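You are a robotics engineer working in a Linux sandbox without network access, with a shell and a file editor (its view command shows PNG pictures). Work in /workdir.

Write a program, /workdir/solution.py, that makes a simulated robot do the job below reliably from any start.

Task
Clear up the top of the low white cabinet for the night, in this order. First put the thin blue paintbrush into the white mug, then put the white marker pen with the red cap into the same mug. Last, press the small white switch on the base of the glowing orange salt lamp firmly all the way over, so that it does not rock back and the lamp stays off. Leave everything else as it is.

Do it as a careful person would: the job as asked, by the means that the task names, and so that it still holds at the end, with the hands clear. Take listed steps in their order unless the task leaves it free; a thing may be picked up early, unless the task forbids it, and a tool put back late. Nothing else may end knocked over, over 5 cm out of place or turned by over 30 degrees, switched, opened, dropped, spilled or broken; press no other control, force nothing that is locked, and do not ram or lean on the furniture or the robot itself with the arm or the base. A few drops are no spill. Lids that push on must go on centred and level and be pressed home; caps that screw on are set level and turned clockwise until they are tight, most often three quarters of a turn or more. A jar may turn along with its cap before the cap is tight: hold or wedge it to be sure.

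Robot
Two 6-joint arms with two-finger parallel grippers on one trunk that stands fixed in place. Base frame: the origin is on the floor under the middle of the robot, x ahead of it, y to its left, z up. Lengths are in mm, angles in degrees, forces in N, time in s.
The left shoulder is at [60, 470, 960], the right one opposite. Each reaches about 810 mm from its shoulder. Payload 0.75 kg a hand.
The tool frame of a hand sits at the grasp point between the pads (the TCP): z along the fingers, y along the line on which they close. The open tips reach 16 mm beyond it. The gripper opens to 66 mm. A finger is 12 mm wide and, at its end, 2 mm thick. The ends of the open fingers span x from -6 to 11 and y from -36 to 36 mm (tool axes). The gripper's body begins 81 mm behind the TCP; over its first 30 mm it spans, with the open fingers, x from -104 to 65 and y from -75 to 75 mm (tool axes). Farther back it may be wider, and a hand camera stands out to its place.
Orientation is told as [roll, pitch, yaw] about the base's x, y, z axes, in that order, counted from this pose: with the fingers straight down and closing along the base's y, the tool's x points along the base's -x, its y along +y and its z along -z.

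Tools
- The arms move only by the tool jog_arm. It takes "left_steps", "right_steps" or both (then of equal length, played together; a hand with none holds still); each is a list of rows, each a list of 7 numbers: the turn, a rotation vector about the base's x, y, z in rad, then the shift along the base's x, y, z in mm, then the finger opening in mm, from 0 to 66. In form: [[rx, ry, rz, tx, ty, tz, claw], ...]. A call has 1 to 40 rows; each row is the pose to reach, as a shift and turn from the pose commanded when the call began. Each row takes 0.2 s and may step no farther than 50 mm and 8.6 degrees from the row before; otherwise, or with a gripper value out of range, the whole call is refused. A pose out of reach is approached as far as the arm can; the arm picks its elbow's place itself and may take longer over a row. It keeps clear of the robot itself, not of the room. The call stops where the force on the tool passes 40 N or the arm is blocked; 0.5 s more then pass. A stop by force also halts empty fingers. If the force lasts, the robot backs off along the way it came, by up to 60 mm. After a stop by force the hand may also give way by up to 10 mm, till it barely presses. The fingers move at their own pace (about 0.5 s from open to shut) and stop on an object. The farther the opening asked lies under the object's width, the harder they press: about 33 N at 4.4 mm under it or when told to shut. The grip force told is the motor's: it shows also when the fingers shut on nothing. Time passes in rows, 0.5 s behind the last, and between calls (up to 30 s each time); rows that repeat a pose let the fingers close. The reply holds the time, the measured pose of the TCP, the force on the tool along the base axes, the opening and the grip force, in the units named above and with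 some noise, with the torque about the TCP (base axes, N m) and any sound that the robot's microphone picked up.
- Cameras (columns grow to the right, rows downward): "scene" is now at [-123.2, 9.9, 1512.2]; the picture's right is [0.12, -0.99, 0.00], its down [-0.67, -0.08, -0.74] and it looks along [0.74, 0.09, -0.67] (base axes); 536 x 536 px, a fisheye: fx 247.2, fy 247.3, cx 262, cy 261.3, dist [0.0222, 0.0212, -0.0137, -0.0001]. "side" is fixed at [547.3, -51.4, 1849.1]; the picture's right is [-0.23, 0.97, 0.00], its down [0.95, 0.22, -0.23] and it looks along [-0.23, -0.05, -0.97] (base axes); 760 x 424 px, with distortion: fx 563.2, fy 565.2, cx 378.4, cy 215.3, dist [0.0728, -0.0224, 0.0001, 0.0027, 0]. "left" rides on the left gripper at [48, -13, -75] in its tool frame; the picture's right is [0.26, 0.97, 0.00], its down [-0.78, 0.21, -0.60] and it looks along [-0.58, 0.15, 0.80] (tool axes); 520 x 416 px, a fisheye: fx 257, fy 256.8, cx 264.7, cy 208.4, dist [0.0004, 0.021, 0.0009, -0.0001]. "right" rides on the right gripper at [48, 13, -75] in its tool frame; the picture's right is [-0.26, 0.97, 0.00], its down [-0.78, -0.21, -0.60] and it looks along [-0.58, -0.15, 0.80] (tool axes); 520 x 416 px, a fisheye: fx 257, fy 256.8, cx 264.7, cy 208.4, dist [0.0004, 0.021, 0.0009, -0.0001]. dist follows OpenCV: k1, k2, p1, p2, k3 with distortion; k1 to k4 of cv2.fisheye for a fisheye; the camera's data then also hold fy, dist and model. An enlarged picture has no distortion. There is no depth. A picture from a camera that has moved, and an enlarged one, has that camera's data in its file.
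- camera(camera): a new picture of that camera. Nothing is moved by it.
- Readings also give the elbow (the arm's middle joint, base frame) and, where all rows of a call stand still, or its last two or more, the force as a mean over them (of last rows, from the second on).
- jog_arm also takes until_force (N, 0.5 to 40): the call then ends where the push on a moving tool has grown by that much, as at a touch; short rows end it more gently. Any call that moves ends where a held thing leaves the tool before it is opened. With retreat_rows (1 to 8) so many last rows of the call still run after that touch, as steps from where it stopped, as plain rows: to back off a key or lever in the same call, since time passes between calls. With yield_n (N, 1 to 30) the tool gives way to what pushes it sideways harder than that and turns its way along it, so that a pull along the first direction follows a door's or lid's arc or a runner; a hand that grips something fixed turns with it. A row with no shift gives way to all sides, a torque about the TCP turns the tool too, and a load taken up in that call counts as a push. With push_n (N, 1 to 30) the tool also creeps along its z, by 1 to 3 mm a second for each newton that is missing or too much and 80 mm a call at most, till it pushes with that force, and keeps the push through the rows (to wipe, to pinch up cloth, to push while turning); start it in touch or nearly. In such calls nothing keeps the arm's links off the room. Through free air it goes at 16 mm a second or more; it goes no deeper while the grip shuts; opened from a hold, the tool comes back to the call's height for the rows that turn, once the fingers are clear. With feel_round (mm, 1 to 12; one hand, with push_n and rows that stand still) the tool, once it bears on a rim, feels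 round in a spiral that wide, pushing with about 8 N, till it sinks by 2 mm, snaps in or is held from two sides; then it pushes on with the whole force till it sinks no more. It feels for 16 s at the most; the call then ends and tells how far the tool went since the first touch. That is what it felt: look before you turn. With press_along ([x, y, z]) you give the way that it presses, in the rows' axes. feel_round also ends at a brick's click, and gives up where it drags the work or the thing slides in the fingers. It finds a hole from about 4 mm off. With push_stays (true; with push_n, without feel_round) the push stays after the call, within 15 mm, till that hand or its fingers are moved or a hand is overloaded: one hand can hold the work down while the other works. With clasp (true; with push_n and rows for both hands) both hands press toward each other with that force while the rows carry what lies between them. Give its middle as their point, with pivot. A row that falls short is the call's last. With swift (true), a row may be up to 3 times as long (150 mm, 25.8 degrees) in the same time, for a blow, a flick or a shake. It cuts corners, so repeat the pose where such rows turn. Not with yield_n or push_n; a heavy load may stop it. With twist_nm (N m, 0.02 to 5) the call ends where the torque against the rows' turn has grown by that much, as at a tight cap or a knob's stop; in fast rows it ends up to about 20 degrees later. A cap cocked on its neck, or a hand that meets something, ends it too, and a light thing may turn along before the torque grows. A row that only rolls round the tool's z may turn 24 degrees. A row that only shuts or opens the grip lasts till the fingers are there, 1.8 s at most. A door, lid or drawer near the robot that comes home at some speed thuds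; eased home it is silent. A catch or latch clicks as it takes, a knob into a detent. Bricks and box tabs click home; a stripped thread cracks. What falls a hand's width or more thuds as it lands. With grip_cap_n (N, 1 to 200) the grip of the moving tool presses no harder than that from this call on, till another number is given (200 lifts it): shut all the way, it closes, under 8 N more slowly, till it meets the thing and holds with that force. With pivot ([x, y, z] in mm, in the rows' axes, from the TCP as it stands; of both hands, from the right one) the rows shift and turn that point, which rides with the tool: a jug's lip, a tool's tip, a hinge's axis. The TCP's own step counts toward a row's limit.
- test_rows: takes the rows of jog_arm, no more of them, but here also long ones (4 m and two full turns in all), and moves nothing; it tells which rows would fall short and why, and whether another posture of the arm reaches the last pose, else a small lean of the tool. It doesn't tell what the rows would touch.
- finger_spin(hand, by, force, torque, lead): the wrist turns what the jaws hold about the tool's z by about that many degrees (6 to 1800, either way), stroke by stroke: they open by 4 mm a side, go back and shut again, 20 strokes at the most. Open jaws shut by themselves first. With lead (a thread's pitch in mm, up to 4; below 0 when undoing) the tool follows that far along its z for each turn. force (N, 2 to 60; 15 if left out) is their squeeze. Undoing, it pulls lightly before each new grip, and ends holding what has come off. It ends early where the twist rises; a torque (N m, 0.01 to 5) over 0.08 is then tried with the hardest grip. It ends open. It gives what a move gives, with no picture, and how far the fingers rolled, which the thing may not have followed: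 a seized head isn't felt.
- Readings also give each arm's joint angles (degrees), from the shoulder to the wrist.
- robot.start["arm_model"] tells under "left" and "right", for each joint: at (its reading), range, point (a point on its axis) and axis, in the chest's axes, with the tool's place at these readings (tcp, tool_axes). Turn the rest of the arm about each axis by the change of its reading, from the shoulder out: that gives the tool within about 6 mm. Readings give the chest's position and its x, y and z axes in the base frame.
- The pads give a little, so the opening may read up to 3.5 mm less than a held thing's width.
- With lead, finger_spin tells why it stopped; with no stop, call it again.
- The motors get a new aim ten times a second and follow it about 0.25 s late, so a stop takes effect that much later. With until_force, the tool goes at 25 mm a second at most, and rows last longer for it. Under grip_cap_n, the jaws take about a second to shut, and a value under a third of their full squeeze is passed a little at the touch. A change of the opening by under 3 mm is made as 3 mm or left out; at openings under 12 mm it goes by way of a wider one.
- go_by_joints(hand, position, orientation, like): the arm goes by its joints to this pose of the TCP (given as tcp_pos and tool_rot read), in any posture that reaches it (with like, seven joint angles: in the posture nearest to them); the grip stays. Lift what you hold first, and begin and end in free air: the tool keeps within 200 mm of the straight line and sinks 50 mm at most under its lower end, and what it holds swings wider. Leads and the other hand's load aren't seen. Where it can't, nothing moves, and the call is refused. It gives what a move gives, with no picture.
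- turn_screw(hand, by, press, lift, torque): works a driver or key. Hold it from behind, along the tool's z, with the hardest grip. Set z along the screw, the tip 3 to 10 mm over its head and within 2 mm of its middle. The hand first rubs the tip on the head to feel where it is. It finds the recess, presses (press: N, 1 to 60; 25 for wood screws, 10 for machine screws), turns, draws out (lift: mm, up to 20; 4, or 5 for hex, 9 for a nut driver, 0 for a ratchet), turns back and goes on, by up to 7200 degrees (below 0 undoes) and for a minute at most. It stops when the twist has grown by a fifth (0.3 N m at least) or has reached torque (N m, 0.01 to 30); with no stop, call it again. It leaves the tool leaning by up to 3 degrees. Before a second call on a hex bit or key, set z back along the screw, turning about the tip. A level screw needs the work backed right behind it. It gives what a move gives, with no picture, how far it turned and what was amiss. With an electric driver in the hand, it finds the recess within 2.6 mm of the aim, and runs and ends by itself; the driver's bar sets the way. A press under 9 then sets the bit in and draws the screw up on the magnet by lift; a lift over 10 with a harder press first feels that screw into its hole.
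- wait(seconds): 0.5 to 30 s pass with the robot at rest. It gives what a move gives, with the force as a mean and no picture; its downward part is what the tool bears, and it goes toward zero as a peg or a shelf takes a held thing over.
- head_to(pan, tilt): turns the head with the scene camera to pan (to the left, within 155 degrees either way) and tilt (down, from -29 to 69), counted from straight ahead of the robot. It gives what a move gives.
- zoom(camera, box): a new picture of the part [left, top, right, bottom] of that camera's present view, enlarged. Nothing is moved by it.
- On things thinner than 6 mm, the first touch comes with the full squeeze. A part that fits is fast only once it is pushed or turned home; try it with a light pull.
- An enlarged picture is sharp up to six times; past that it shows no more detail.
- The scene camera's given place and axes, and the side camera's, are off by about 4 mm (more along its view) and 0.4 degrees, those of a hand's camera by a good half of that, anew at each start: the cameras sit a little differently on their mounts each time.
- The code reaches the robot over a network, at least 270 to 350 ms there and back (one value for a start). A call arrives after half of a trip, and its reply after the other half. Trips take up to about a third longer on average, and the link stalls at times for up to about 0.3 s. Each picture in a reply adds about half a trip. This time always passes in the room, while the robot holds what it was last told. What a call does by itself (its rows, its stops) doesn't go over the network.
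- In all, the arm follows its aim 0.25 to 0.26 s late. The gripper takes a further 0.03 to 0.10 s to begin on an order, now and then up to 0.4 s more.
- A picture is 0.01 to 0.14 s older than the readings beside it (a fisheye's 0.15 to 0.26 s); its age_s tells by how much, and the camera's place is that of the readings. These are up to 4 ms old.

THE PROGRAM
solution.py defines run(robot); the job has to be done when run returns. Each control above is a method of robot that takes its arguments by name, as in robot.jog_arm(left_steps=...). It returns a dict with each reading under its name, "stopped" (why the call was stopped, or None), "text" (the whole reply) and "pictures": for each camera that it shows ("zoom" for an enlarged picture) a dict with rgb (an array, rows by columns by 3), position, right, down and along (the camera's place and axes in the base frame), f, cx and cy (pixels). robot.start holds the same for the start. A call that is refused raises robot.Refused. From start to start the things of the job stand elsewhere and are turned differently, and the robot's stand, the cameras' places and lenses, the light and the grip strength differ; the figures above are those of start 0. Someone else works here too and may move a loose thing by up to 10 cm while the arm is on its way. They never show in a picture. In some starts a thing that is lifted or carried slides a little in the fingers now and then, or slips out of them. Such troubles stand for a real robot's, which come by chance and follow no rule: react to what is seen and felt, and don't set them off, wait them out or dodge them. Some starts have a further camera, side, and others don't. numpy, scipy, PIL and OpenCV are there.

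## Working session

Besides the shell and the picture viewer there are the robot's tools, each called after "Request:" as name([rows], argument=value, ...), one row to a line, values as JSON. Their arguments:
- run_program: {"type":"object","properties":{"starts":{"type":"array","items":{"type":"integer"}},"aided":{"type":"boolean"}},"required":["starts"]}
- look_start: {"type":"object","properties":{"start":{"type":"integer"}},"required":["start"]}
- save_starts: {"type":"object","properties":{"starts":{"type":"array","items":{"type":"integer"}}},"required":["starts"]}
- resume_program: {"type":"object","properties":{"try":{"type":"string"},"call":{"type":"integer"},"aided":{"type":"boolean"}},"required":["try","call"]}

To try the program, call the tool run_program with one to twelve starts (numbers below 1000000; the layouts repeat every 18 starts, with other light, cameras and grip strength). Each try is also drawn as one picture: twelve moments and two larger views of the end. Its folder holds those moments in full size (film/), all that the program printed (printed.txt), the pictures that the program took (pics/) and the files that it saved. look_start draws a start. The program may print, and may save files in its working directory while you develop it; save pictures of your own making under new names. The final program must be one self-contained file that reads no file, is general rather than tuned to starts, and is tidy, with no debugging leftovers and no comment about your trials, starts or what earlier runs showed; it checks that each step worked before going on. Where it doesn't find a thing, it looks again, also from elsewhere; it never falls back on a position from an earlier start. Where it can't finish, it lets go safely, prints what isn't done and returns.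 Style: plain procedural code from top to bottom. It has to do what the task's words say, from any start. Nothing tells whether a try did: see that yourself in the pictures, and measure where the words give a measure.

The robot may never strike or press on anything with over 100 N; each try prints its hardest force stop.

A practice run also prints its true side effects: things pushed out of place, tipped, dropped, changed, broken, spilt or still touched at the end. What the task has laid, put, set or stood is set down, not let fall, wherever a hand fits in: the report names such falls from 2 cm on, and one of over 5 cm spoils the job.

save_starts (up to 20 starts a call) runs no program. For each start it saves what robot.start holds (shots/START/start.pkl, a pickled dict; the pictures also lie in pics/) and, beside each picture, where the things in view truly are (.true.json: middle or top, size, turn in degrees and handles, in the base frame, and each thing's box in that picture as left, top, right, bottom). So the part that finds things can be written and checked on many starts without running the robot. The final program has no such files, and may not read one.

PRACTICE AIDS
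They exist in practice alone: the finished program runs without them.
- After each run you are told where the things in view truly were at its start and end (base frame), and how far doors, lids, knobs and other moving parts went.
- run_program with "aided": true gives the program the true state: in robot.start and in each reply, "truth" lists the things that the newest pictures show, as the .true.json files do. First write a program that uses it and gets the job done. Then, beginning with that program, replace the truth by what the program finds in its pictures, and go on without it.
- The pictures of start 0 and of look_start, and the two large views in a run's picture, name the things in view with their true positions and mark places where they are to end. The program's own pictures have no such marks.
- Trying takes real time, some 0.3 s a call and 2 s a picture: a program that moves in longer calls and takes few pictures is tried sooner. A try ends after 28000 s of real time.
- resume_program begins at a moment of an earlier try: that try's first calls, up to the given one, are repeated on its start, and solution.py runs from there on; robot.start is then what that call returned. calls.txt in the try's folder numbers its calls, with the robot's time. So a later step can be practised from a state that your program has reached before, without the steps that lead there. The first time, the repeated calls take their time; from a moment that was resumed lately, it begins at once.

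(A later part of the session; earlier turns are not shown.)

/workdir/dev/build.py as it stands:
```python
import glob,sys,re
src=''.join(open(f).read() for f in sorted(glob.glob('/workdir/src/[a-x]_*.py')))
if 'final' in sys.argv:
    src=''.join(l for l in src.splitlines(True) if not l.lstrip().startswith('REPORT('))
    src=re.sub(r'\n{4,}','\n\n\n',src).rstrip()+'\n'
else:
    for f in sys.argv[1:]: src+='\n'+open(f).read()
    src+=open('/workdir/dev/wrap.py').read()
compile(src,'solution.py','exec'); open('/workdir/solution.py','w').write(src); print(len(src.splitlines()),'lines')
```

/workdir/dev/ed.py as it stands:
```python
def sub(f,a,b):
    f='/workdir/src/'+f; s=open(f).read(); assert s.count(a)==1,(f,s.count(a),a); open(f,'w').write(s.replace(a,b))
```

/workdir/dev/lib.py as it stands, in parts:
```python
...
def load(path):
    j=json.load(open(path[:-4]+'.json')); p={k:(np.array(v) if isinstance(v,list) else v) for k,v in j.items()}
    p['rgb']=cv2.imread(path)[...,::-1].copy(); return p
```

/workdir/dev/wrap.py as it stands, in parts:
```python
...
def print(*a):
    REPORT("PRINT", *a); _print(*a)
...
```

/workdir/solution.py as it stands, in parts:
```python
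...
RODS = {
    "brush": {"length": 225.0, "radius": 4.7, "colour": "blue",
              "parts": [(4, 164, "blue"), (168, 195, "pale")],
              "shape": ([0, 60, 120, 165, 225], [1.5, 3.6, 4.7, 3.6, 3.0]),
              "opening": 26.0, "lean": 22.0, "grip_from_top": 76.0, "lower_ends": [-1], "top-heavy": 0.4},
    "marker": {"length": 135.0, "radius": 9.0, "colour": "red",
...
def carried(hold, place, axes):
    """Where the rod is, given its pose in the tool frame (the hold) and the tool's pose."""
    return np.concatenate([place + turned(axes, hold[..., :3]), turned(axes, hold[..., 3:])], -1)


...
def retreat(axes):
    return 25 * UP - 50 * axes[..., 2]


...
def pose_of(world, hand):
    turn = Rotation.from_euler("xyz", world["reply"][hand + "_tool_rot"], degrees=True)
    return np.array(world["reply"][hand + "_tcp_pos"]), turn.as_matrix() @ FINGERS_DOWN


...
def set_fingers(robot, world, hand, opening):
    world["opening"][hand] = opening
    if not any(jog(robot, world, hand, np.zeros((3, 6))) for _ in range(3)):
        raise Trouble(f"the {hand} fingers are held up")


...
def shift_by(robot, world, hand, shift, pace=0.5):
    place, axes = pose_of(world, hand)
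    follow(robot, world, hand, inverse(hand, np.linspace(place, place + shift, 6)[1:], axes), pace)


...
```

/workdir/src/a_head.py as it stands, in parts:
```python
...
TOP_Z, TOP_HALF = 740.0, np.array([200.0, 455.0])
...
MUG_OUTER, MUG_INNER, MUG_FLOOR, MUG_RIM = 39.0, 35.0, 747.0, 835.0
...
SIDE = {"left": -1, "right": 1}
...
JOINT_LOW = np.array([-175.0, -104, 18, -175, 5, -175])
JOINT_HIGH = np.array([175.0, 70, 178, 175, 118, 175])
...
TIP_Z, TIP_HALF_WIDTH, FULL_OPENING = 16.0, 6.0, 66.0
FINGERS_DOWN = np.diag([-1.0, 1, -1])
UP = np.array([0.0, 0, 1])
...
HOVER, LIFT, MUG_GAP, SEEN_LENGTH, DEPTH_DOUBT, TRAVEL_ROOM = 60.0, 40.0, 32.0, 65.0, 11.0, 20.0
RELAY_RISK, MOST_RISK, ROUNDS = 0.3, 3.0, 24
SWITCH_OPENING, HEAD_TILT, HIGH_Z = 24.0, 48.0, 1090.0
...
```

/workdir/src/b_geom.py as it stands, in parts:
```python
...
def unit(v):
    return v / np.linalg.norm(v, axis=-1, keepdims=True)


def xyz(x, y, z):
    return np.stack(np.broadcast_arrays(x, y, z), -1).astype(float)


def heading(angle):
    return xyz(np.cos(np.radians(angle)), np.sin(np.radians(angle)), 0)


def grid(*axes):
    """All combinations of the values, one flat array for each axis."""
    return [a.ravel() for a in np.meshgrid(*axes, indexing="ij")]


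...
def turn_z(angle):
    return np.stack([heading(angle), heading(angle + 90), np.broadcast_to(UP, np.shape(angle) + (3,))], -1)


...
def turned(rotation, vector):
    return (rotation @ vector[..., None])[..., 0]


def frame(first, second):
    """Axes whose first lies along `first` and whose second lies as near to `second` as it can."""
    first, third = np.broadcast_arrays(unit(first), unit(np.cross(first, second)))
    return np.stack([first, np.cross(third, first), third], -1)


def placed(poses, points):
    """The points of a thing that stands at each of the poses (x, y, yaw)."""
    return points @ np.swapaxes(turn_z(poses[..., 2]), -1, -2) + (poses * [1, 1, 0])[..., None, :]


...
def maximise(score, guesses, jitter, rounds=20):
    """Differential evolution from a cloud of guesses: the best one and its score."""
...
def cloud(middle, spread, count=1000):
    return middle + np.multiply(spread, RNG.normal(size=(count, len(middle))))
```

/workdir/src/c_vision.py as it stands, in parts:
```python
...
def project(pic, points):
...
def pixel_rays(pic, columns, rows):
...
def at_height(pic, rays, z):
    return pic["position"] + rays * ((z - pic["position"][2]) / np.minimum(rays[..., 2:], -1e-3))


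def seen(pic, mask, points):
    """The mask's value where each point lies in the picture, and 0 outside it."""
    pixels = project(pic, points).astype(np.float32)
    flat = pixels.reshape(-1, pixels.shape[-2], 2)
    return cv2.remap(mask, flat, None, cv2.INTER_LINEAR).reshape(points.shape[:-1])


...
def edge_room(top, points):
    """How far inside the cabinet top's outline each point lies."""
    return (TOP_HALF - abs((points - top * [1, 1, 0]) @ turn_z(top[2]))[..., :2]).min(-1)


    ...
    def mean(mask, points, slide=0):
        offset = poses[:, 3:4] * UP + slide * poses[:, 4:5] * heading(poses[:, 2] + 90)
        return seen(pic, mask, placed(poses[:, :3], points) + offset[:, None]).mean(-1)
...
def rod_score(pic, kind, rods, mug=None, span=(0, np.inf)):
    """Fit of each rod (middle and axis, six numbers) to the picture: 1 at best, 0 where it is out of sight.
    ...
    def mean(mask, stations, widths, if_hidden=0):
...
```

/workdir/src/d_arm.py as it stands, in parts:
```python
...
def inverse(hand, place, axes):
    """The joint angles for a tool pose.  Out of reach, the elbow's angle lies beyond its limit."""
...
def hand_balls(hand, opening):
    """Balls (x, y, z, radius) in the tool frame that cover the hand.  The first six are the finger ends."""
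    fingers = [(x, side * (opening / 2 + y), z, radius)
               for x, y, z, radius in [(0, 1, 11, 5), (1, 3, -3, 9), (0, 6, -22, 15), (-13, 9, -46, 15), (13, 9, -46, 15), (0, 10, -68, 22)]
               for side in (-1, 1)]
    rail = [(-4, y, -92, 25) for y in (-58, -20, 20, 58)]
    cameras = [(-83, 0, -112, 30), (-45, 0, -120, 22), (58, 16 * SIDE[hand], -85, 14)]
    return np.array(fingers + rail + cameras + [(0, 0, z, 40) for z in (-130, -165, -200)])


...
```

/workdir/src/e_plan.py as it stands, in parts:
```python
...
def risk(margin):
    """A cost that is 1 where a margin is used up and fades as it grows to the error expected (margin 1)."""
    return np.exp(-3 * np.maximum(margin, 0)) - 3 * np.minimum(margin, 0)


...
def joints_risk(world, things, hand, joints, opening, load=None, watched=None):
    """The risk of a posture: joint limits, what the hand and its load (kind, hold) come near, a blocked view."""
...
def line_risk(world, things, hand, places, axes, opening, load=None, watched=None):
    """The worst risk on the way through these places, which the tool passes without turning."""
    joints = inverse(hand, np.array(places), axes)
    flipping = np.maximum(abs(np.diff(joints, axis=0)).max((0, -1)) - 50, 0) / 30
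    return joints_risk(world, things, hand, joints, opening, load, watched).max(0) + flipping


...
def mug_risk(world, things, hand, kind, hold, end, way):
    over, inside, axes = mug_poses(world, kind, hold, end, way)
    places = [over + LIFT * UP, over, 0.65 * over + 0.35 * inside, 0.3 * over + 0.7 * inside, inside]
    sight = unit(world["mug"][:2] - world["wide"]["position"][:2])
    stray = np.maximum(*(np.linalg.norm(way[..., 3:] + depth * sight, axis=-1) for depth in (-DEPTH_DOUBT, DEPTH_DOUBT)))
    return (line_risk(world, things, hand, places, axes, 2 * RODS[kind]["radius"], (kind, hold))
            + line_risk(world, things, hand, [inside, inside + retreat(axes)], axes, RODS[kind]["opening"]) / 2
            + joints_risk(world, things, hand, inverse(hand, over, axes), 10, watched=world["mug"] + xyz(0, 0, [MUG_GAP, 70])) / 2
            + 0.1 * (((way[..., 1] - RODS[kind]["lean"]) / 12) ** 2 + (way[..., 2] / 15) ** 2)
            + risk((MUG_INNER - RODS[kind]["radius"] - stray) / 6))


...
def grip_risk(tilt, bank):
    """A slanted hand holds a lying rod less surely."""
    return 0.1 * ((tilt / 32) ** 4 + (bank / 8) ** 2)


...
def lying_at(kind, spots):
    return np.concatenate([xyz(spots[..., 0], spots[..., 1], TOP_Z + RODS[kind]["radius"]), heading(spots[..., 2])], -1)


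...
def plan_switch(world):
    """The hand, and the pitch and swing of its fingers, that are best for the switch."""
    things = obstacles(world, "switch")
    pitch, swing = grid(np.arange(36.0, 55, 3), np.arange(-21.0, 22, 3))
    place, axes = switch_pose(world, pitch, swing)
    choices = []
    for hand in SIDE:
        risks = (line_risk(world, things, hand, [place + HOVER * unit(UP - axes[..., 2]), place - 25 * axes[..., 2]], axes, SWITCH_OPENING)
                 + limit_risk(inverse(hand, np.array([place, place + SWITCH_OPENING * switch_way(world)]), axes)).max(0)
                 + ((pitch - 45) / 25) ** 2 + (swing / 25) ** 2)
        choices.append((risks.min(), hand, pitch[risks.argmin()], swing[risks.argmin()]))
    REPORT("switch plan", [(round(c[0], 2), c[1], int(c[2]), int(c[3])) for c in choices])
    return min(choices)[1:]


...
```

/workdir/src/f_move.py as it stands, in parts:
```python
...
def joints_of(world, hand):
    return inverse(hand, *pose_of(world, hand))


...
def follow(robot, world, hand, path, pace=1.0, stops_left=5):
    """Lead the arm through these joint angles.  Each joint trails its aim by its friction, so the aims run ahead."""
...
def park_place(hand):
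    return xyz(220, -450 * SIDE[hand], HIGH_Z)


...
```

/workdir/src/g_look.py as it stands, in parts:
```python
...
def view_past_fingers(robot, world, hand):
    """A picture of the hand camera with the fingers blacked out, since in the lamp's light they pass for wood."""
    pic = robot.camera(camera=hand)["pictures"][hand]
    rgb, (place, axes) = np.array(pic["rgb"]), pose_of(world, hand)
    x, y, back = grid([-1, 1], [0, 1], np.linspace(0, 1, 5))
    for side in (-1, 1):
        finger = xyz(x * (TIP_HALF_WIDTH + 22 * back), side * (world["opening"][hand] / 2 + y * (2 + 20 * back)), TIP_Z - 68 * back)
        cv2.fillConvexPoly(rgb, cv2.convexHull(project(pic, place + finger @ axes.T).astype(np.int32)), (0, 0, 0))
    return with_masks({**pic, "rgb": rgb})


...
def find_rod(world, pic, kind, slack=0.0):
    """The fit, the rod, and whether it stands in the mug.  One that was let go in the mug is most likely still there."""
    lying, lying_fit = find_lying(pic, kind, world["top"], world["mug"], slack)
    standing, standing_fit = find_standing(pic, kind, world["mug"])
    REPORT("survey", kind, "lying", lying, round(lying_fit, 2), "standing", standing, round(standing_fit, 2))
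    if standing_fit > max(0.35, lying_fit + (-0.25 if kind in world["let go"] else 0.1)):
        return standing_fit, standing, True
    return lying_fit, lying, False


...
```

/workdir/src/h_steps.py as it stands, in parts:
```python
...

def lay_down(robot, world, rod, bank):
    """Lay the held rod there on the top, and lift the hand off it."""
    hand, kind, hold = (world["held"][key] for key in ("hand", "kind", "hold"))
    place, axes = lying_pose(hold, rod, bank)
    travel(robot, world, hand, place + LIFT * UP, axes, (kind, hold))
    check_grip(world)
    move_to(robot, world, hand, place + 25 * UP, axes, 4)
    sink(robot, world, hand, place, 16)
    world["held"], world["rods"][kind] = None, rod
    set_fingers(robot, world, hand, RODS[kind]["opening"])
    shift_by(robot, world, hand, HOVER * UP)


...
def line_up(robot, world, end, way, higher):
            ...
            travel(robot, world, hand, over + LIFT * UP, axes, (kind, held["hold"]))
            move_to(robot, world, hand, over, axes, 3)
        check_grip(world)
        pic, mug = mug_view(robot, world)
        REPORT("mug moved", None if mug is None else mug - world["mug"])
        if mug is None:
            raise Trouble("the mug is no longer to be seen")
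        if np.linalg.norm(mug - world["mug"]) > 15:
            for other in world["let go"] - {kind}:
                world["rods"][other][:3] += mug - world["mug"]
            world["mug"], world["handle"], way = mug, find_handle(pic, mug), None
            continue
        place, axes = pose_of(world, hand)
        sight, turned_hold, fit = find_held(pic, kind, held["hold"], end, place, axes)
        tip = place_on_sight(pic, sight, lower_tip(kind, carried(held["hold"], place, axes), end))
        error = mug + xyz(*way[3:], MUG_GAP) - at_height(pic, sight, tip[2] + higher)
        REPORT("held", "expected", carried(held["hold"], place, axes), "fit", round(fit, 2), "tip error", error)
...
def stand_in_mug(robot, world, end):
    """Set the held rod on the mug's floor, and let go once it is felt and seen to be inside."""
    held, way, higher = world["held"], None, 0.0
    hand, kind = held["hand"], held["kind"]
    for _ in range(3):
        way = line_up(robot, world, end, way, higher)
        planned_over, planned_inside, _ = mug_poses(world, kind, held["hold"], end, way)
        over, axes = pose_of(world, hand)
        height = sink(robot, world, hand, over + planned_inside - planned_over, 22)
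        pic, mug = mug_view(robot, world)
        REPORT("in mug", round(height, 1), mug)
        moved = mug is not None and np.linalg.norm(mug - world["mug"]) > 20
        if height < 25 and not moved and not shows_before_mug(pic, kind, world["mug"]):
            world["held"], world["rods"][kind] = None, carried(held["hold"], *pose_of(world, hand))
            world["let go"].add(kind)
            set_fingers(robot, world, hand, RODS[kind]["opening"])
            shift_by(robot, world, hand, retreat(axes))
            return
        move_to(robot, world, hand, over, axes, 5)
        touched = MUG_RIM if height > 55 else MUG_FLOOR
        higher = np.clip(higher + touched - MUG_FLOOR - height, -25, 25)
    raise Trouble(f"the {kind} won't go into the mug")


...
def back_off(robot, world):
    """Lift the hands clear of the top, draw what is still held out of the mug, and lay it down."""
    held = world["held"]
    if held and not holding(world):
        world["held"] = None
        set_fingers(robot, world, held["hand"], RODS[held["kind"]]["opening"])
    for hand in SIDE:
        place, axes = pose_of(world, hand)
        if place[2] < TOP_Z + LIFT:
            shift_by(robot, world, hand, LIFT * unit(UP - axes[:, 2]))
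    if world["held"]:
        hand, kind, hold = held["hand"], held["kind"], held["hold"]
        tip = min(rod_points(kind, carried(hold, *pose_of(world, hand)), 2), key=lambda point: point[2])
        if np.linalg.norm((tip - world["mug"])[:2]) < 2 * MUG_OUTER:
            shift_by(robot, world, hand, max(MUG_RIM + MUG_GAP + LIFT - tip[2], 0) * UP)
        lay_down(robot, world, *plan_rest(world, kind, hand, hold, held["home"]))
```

Request:
run_program(starts=[77,78,80,81], aided=true)

```text
start 77: the program ran to its end; ended at 530 s after 338 calls; force stops 0; side effects: none; picture: runs/024_start77/film.png
truly, at the start (base frame, mm): art brush middle [513.0, 300.0, 745.0], turned -93.0 degrees; mug middle [552.0, -398.0, 787.0], turned 129.0 degrees; marker pen middle [522.0, -222.0, 749.0], turned 108.0 degrees; lamp switch middle [570.0, 25.0, 764.0], slid to 5.0 (shut -5.0, open 5.0); salt lamp middle [638.0, 20.0, 840.0], turned 90.0 degrees
truly, at the end (base frame, mm): art brush middle [584.0, -437.0, 839.0], turned -54.0 degrees; mug middle [552.0, -398.0, 787.0], turned 129.0 degrees; marker pen middle [556.0, -430.0, 814.0], turned 29.0 degrees; lamp switch middle [570.0, 15.0, 764.0], slid to -5.0 (shut -5.0, open 5.0)
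truly, parts that move: lamp switch slides from -5 (shut) to 5 (open) mm: 5 at the start, -5 to 5 on the way, -5 at the end; left cabinet door turns from 0 (shut) to 105 (open) degrees: 0 at the start, 0 to 0 on the way, 0 at the end; right cabinet door turns from 0 (shut) to 105 (open) degrees: 0 at the start, 0 to 0 on the way, 0 at the end
Trying again: the brush has been moved.
Trying again: injected fault.
Trying again: injected fault.
Done: put the paintbrush into the mug.
Done: put the marker into the mug.
Done: switch the lamp off.
calls 338 pics 57 sim 528 s real 477 s

start 78: the program ran to its end; ended at 506 s after 316 calls; force stops 0; side effects: none; picture: runs/024_start78/film.png
truly, at the start (base frame, mm): art brush middle [396.0, 272.0, 745.0], turned 71.0 degrees; mug middle [341.0, -430.0, 787.0], turned -159.0 degrees; marker pen middle [396.0, -188.0, 749.0], turned -145.0 degrees; lamp switch middle [420.0, -25.0, 764.0], slid to 5.0 (shut -5.0, open 5.0); salt lamp middle [489.0, -30.0, 840.0], turned 90.0 degrees; salt lamp cord middle [593.0, 159.0, 755.0]; lid middle [590.0, -310.0, 950.0], turned 90.0 degrees; salt lamp plug middle [688.0, 210.0, 860.0], turned -90.0 degrees
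truly, at the end (base frame, mm): art brush middle [354.0, -456.0, 840.0], turned -89.0 degrees; mug middle [341.0, -430.0, 787.0], turned -159.0 degrees; marker pen middle [369.0, -439.0, 814.0], turned -70.0 degrees; lamp switch middle [420.0, -35.0, 764.0], slid to -5.0 (shut -5.0, open 5.0); spray bottle trigger middle [602.0, -448.0, 965.0], turned to -0.0 degrees (shut 0.0, open 20.0); lid middle [590.0, -310.0, 950.0], turned 90.0 degrees; spray bottle middle [570.0, -430.0, 875.0], turned 150.0 degrees
truly, parts that move: lamp switch slides from -5 (shut) to 5 (open) mm: 5 at the start, -5 to 5 on the way, -5 at the end; left cabinet door turns from 0 (shut) to 105 (open) degrees: 0 at the start, 0 to 0 on the way, 0 at the end; right cabinet door turns from 0 (shut) to 105 (open) degrees: 0 at the start, 0 to 0 on the way, 0 at the end; spray bottle trigger turns from 0 (shut) to 20 (open) degrees: -0 at the start, -0 to -0 on the way, -0 at the end
Trying again: injected fault.
Trying again: injected fault.
Done: put the paintbrush into the mug.
Done: put the marker into the mug.
Done: switch the lamp off.
calls 316 pics 50 sim 504 s real 458 s

start 80: the program ran to its end; ended at 570 s after 352 calls; force stops 0; side effects: none; picture: runs/024_start80/film.png
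truly, at the start (base frame, mm): art brush middle [545.0, 277.0, 745.0], turned -48.0 degrees; mug middle [609.0, -141.0, 787.0], turned 142.0 degrees; marker pen middle [476.0, -165.0, 749.0], turned 75.0 degrees; lamp switch middle [570.0, 25.0, 764.0], slid to 5.0 (shut -5.0, open 5.0); salt lamp middle [639.0, 20.0, 840.0], turned 90.0 degrees; lid middle [740.0, -260.0, 950.0], turned 90.0 degrees
truly, at the end (base frame, mm): art brush middle [649.0, -173.0, 840.0], turned -25.0 degrees; mug middle [609.0, -141.0, 787.0], turned 142.0 degrees; marker pen middle [623.0, -142.0, 814.0], turned 47.0 degrees; lamp switch middle [570.0, 15.0, 764.0], slid to -5.0 (shut -5.0, open 5.0)
truly, parts that move: lamp switch slides from -5 (shut) to 5 (open) mm: 5 at the start, -5 to 5 on the way, -5 at the end; left cabinet door turns from 0 (shut) to 105 (open) degrees: 0 at the start, 0 to 0 on the way, 0 at the end; right cabinet door turns from 0 (shut) to 105 (open) degrees: 0 at the start, 0 to 0 on the way, 0 at the end
Trying again: the brush has been moved.
Trying again: injected fault.
Trying again: injected fault.
Done: put the paintbrush into the mug.
Done: put the marker into the mug.
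Done: switch the lamp off.
calls 352 pics 56 sim 568 s real 515 s

start 81: the program ran to its end; ended at 599 s after 359 calls; force stops 1, the hardest at 40 N; side effects: none; picture: runs/024_start81/film.png
truly, at the start (base frame, mm): art brush middle [272.0, 185.0, 745.0], turned -28.0 degrees; mug middle [732.0, -167.0, 787.0], turned 106.0 degrees; marker pen middle [561.0, -1.0, 749.0], turned 39.0 degrees; lamp switch middle [456.0, 138.0, 764.0], slid to 5.0 (shut -5.0, open 5.0); salt lamp middle [508.0, 183.0, 840.0], turned 135.0 degrees
truly, at the end (base frame, mm): art brush middle [759.0, -157.0, 840.0], turned 38.0 degrees; mug middle [732.0, -167.0, 787.0], turned 106.0 degrees; marker pen middle [726.0, -182.0, 808.0], turned -42.0 degrees; lamp switch middle [467.0, 127.0, 764.0], slid to -5.0 (shut -5.0, open 5.0); salt lamp plug middle [479.0, 494.0, 860.0], turned -45.0 degrees; salt lamp cord middle [448.0, 389.0, 755.0]
truly, parts that move: lamp switch slides from -5 (shut) to 5 (open) mm: 5 at the start, -5 to 5 on the way, -5 at the end; left cabinet door turns from 0 (shut) to 105 (open) degrees: 0 at the start, 0 to 0 on the way, 0 at the end; right cabinet door turns from 0 (shut) to 105 (open) degrees: 0 at the start, 0 to 0 on the way, 0 at the end; spray bottle trigger turns from 0 (shut) to 20 (open) degrees: -0 at the start, -0 to -0 on the way, -0 at the end
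Trying again: the brush has been moved.
Trying again: injected fault.
Trying again: the right arm's move ended early (stopped in row 1 (right hand): the held thing left the tool; the commanded pose is now the measured one).
Trying again: injected fault.
Done: put the paintbrush into the mug.
Done: put the marker into the mug.
Done: switch the lamp off.
calls 359 pics 57 sim 597 s real 564 s
```

```bash
cd /workdir && python3 - <<'E'
import sys
sys.path.insert(0,'dev')
from ed import sub
sub('h_steps.py','''def lay_down(robot, world, rod, bank):''','''def let_go(robot, world):
    """Open the fingers and draw them back."""
    hand, kind = world["held"]["hand"], world["held"]["kind"]
    world["held"] = None
    set_fingers(robot, world, hand, RODS[kind]["opening"])
    shift_by(robot, world, hand, retreat(pose_of(world, hand)[1]))


def lay_down(robot, world, rod, bank):''')
sub('h_steps.py','''            world["held"], world["rods"][kind] = None, carried(held["hold"], *pose_of(world, hand))
            world["let go"].add(kind)
            set_fingers(robot, world, hand, RODS[kind]["opening"])
            shift_by(robot, world, hand, retreat(axes))
            return
''','''            world["rods"][kind] = carried(held["hold"], *pose_of(world, hand))
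            world["put in"].add(kind)
            let_go(robot, world)
            return
''')
sub('h_steps.py','''        world["held"] = None
        set_fingers(robot, world, held["hand"], RODS[held["kind"]]["opening"])
    for hand''','''        let_go(robot, world)
    for hand''')
E
sed -i 's/"let go"/"put in"/g' src/*.py; sed -i 's/One that was let go in the mug is most likely still there/One that was put in is most likely still there/' src/g_look.py; python3 dev/build.py final; awk 'length>124 {print FILENAME":"FNR": "$0}' solution.py; python3 dev/build.py
```

```text
1240 lines
solution.py:40: STEPS = {"brush": "put the paintbrush into the mug", "marker": "put the marker into the mug", "switch": "switch the lamp off"}
solution.py:196:     corners = np.vstack([project(first, first["position"] + 1000 * pixel_rays(p, *grid([0, p["rgb"].shape[1]], [0, p["rgb"].shape[0]])))
solution.py:199:     whole = {**first, "cx": first["cx"] - low[0], "cy": first["cy"] - low[1], "rgb": np.zeros((size[1], size[0], 3), np.uint8)}
solution.py:203:         whole["rgb"][inside] = cv2.remap(pic["rgb"], project(pic, points).astype(np.float32), None, cv2.INTER_LINEAR)[inside]
solution.py:228:         return seen(pic, pic["wood"], placed(poses, inner)).mean(-1) - 0.7 * seen(pic, pic["wood"], placed(poses, outer)).mean(-1)
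solution.py:261:             + 0.25 * (mean(pic["brown"], tab) - mean(pic["brown"], around) + mean(pic["brown"], base) - mean(pic["brown"], beyond))
solution.py:376:         return (rod_score(pic, kind, rods, mug) - 0.02 * (((rods[:, 2] - level) / 4) ** 2 + (unit(rods[:, 3:])[:, 2] / 0.06) ** 2)
solution.py:423:     errors, fit = max((maximise(score, cloud(np.zeros(7), [spread] + 6 * [1.3], 8000), 0.15, 40) for spread in (1, 1.5, 2.5, 4)),
solution.py:438:     near, across, _ = ((at_height(pic, pixel_rays(pic, columns, rows), MUG_RIM) - mug) @ frame(toward, np.cross(UP, toward))).T
solution.py:475:     twist, pitch, roll = np.degrees([np.arctan2(wrist[..., 1, 2], wrist[..., 0, 2]), np.arccos(np.clip(wrist[..., 2, 2], -1, 1)),
solution.py:484:                for x, y, z, radius in [(0, 1, 11, 5), (1, 3, -3, 9), (0, 6, -22, 15), (-13, 9, -46, 15), (13, 9, -46, 15), (0, 10, -68, 22)]
solution.py:606:     slope = np.tan(np.radians(lean))[..., None] * heading(facing) + np.tan(np.radians(side_lean))[..., None] * heading(facing + 90)
solution.py:622:             + joints_risk(world, things, hand, inverse(hand, over, axes), 10, watched=world["mug"] + xyz(0, 0, [MUG_GAP, 70])) / 2
solution.py:684:         return -(grip_risk(tilt, bank) + grip_risk(0, lay_bank) / 2 + grip_risk(taker_tilt, taker_bank) + 0.2 * (station / half) ** 2
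solution.py:697:     return {"hand": hand, "hold": hold_of(kind, p[0], p[1], flip), "bank": p[2], "laid": lying_at(kind, p[6:9]), "lay bank": p[3],
solution.py:768:         risks = (line_risk(world, things, hand, [place + HOVER * unit(UP - axes[..., 2]), place - 25 * axes[..., 2]], axes, SWITCH_OPENING)
solution.py:788:         risks = joints_risk(world, things, hand, joints, world["opening"][hand], load) + risk((place[..., 2] - TOP_Z - TIP_Z) / 30)
solution.py:831:     length = np.append(0, np.cumsum(np.maximum(np.linalg.norm(np.diff(places, axis=0), axis=1) / 22, turns / 4.5) / pace + 1e-6))
solution.py:862:         if (path < JOINT_LOW - 5).any() or (path > JOINT_HIGH + 5).any() or abs(path[-1] - joints_of(world, hand)).max() > 100:
solution.py:894:     """Sink toward the goal, and that much beyond it, till something bears the hand.  Tells how far over the goal it ends."""
solution.py:911:             follow(robot, world, hand, np.linspace(joints_of(world, hand), inverse(hand, park_place(hand), FINGERS_DOWN), 30))
solution.py:926:         finger = xyz(x * (TIP_HALF_WIDTH + 22 * back), side * (world["opening"][hand] / 2 + y * (2 + 20 * back)), TIP_Z - 68 * back)
solution.py:1029:     for place in [world[name] for name in ("shift", "top", "tab", "lamp", "mug", "handle", "tall")] + list(world["rods"].values()):
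1317 lines
```

```bash
cd /workdir && cp -r src src_ctx6 && python3 - <<'E'
import sys
sys.path.insert(0,'dev')
from ed import sub
sub('a_head.py','''STEPS = {"brush": "put the paintbrush into the mug", "marker": "put the marker into the mug", "switch": "switch the lamp off"}''','''STEPS = {"brush": "put the paintbrush into the mug",
         "marker": "put the marker into the mug",
         "switch": "switch the lamp off"}''')
sub('c_vision.py','''    corners = np.vstack([project(first, first["position"] + 1000 * pixel_rays(p, *grid([0, p["rgb"].shape[1]], [0, p["rgb"].shape[0]])))
                         for p in pics])
''','''    rays = np.vstack([pixel_rays(pic, *grid([0, pic["rgb"].shape[1]], [0, pic["rgb"].shape[0]])) for pic in pics])
    corners = project(first, first["position"] + 1000 * rays)
''')
sub('c_vision.py','''    whole = {**first, "cx": first["cx"] - low[0], "cy": first["cy"] - low[1], "rgb": np.zeros((size[1], size[0], 3), np.uint8)}
''','''    rgb = np.zeros((size[1], size[0], 3), np.uint8)
    whole = {**first, "cx": first["cx"] - low[0], "cy": first["cy"] - low[1], "rgb": rgb}
''')
sub('c_vision.py','whole["rgb"][inside] = cv2','rgb[inside] = cv2')
sub('c_vision.py','''        return seen(pic, pic["wood"], placed(poses, inner)).mean(-1) - 0.7 * seen(pic, pic["wood"], placed(poses, outer)).mean(-1)
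''','''        within, without = (seen(pic, pic["wood"], placed(poses, points)).mean(-1) for points in (inner, outer))
        return within - 0.7 * without
''')
sub('c_vision.py','''            + 0.25 * (mean(pic["brown"], tab) - mean(pic["brown"], around) + mean(pic["brown"], base) - mean(pic["brown"], beyond))
''','''            + 0.25 * (mean(pic["brown"], tab) - mean(pic["brown"], around))
            + 0.25 * (mean(pic["brown"], base) - mean(pic["brown"], beyond))
''')
sub('c_vision.py','''        return (rod_score(pic, kind, rods, mug) - 0.02 * (((rods[:, 2] - level) / 4) ** 2 + (unit(rods[:, 3:])[:, 2] / 0.06) ** 2)
                + np.minimum(edge_room(top, rods[:, :3]) + 20, 0) / 50)
''','''        doubt = ((rods[:, 2] - level) / 4) ** 2 + (unit(rods[:, 3:])[:, 2] / 0.06) ** 2
        return rod_score(pic, kind, rods, mug) - 0.02 * doubt + np.minimum(edge_room(top, rods[:, :3]) + 20, 0) / 50
''')
sub('c_vision.py','''    errors, fit = max((maximise(score, cloud(np.zeros(7), [spread] + 6 * [1.3], 8000), 0.15, 40) for spread in (1, 1.5, 2.5, 4)),
                      key=lambda pair: pair[1])
''','''    fits = [maximise(score, cloud(np.zeros(7), [spread] + 6 * [1.3], 8000), 0.15, 40) for spread in (1, 1.5, 2.5, 4)]
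    errors, fit = max(fits, key=lambda pair: pair[1])
''')
sub('c_vision.py','''    near, across, _ = ((at_height(pic, pixel_rays(pic, columns, rows), MUG_RIM) - mug) @ frame(toward, np.cross(UP, toward))).T
''','''    spots = at_height(pic, pixel_rays(pic, columns, rows), MUG_RIM) - mug
    near, across = spots @ toward, spots @ np.cross(UP, toward)
''')
sub('d_arm.py','''    twist, pitch, roll = np.degrees([np.arctan2(wrist[..., 1, 2], wrist[..., 0, 2]), np.arccos(np.clip(wrist[..., 2, 2], -1, 1)),
''','''    twist, pitch, roll = np.degrees([np.arctan2(wrist[..., 1, 2], wrist[..., 0, 2]),
                                     np.arccos(np.clip(wrist[..., 2, 2], -1, 1)),
''')
sub('d_arm.py','''    fingers = [(x, side * (opening / 2 + y), z, radius)
               for x, y, z, radius in [(0, 1, 11, 5), (1, 3, -3, 9), (0, 6, -22, 15), (-13, 9, -46, 15), (13, 9, -46, 15), (0, 10, -68, 22)]
               for side in (-1, 1)]
''','''    finger = [(0, 1, 11, 5), (1, 3, -3, 9), (0, 6, -22, 15), (-13, 9, -46, 15), (13, 9, -46, 15), (0, 10, -68, 22)]
    fingers = [(x, side * (opening / 2 + y), z, radius) for x, y, z, radius in finger for side in (-1, 1)]
''')
sub('e_plan.py','''    slope = np.tan(np.radians(lean))[..., None] * heading(facing) + np.tan(np.radians(side_lean))[..., None] * heading(facing + 90)
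''','''    slope = turned(turn_z(facing), np.tan(np.radians(xyz(lean, side_lean, 0))))
''')
sub('e_plan.py','''    return (line_risk(world, things, hand, places, axes, 2 * RODS[kind]["radius"], (kind, hold))
''','''    watched = world["mug"] + xyz(0, 0, [MUG_GAP, 70])
    return (line_risk(world, things, hand, places, axes, 2 * RODS[kind]["radius"], (kind, hold))
''')
sub('e_plan.py','watched=world["mug"] + xyz(0, 0, [MUG_GAP, 70])) / 2','watched=watched) / 2')
sub('e_plan.py','''        return -(grip_risk(tilt, bank) + grip_risk(0, lay_bank) / 2 + grip_risk(taker_tilt, taker_bank) + 0.2 * (station / half) ** 2
''','''        return -(grip_risk(tilt, bank) + grip_risk(0, lay_bank) / 2 + grip_risk(taker_tilt, taker_bank)
                 + 0.2 * (station / half) ** 2
''')
sub('e_plan.py','''"bank": p[2], "laid": lying_at(kind, p[6:9]), "lay bank": p[3],
            "risk": RELAY_RISK - value}''','''"bank": p[2],
            "laid": lying_at(kind, p[6:9]), "lay bank": p[3], "risk": RELAY_RISK - value}''')
sub('e_plan.py','''    choices = []
    for hand in SIDE:
        risks = (line_risk(world, things, hand, [place + HOVER * unit(UP - axes[..., 2]), place - 25 * axes[..., 2]], axes, SWITCH_OPENING)
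''','''    approach = [place + HOVER * unit(UP - axes[..., 2]), place - 25 * axes[..., 2]]
    choices = []
    for hand in SIDE:
        risks = (line_risk(world, things, hand, approach, axes, SWITCH_OPENING)
''')
sub('e_plan.py','''        risks = joints_risk(world, things, hand, joints, world["opening"][hand], load) + risk((place[..., 2] - TOP_Z - TIP_Z) / 30)
''','''        risks = joints_risk(world, things, hand, joints, world["opening"][hand], load)
        risks += risk((place[..., 2] - TOP_Z - TIP_Z) / 30)
''')
sub('f_move.py','''    length = np.append(0, np.cumsum(np.maximum(np.linalg.norm(np.diff(places, axis=0), axis=1) / 22, turns / 4.5) / pace + 1e-6))
''','''    shifts = np.linalg.norm(np.diff(places, axis=0), axis=1)
    length = np.append(0, np.cumsum(np.maximum(shifts / 22, turns / 4.5) / pace + 1e-6))
''')
sub('f_move.py','''        if (path < JOINT_LOW - 5).any() or (path > JOINT_HIGH + 5).any() or abs(path[-1] - joints_of(world, hand)).max() > 100:
''','''        overrun = np.maximum(JOINT_LOW - path, path - JOINT_HIGH).max()
        if overrun > 5 or abs(path[-1] - joints_of(world, hand)).max() > 100:
''')
sub('f_move.py','''"""Sink toward the goal, and that much beyond it, till something bears the hand.  Tells how far over the goal it ends."""''','''"""Sink to the goal, and that much beyond it, till something bears the hand.  Tells how far over the goal it ends."""''')
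sub('f_move.py','''            follow(robot, world, hand, np.linspace(joints_of(world, hand), inverse(hand, park_place(hand), FINGERS_DOWN), 30))
''','''            parked = inverse(hand, park_place(hand), FINGERS_DOWN)
            follow(robot, world, hand, np.linspace(joints_of(world, hand), parked, 30))
''')
sub('g_look.py','''    for side in (-1, 1):
        finger = xyz(x * (TIP_HALF_WIDTH + 22 * back), side * (world["opening"][hand] / 2 + y * (2 + 20 * back)), TIP_Z - 68 * back)
        cv2.fillConvexPoly(rgb, cv2.convexHull(project(pic, place + finger @ axes.T).astype(np.int32)), (0, 0, 0))
''','''    finger = xyz(x * (TIP_HALF_WIDTH + 22 * back), world["opening"][hand] / 2 + y * (2 + 20 * back), TIP_Z - 68 * back)
    for side in (-1, 1):
        outline = project(pic, place + (finger * [1, side, 1]) @ axes.T)
        cv2.fillConvexPoly(rgb, cv2.convexHull(outline.astype(np.int32)), (0, 0, 0))
''')
sub('g_look.py','''    for place in [world[name] for name in ("shift", "top", "tab", "lamp", "mug", "handle", "tall")] + list(world["rods"].values()):
''','''    fixtures = [world[name] for name in ("shift", "top", "tab", "lamp", "mug", "handle", "tall")]
    for place in [*fixtures, *world["rods"].values()]:
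''')
E
cat > dev/t22.py <<'E'
import glob,pickle,numpy as np
def ns(d):
    g={'REPORT':lambda *a:0,'MARK':lambda *a:''}
    for f in sorted(glob.glob(f'/workdir/{d}/[a-x]_*.py')): exec(compile(open(f).read(),f,'exec'),g)
    return g
out=[]
for d in ('src_ctx6','src'):
    g=ns(d); r='/workdir/runs/020_start59/'
    pic=g['with_masks'](pickle.load(open(r+'m045_survey.pkl','rb')))
    w={'top':np.array([630.,4,0]),'lamp':np.array([640.,20,0]),'done':{},'put in':set(),'wide':pic,'rods':{}}
    assert g['find_fixtures'](w,pic)
    for k in g['RODS']: w['rods'][k]=g['find_rod'](w,pic,k)[1]
    p=g['plan_pick'](w,'brush'); sw=g['plan_switch'](w)
    h=g['find_held'](g['with_masks'](pickle.load(open(r+'m068_held.pkl','rb'))),*pickle.load(open(r+'m068_held.args','rb')))
    print(d,w['tab'].round(2),w['mug'].round(2),w['rods']['brush'].round(2),round(p['risk'],4),p['hold'].round(2),sw,h[0].round(2),round(h[2],3))
E
python3 dev/t22.py; python3 dev/build.py final; python3 dev/lint.py; python3 dev/build.py
```

```text
src_ctx6 [572.82  13.11 180.13] [ 566.1  -419.33  835.  ] [ 4.847e+02  2.302e+01  7.447e+02  3.000e-02 -1.000e+00  0.000e+00] 0.1933 [-32.99   0.    29.27   0.9    0.    -0.43] ('right', np.float64(48.0), np.float64(12.0)) [ 714.53 -421.71 -652.88] 0.968
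src [572.75  13.11 180.16] [ 566.1  -419.33  835.  ] [ 4.847e+02  2.302e+01  7.447e+02  3.000e-02 -1.000e+00  0.000e+00] 0.1917 [33.3   0.   28.49 -0.91  0.   -0.41] ('right', np.float64(48.0), np.float64(12.0)) [ 714.53 -421.71 -652.88] 0.968
1255 lines
undefined set()
'left' 'ij' 'down' 'along' 'dist' 'pale match' 'xyz' 'stopped' 'force' 'zoom' 'pan' 
longest [124, 124, 124, 124, 124, 124, 124, 124, 123, 122, 122, 122, 121, 121, 121, 121, 121, 120, 120, 120, 120, 120, 119, 119, 118, 117, 117, 117, 117, 117]
1332 lines
```

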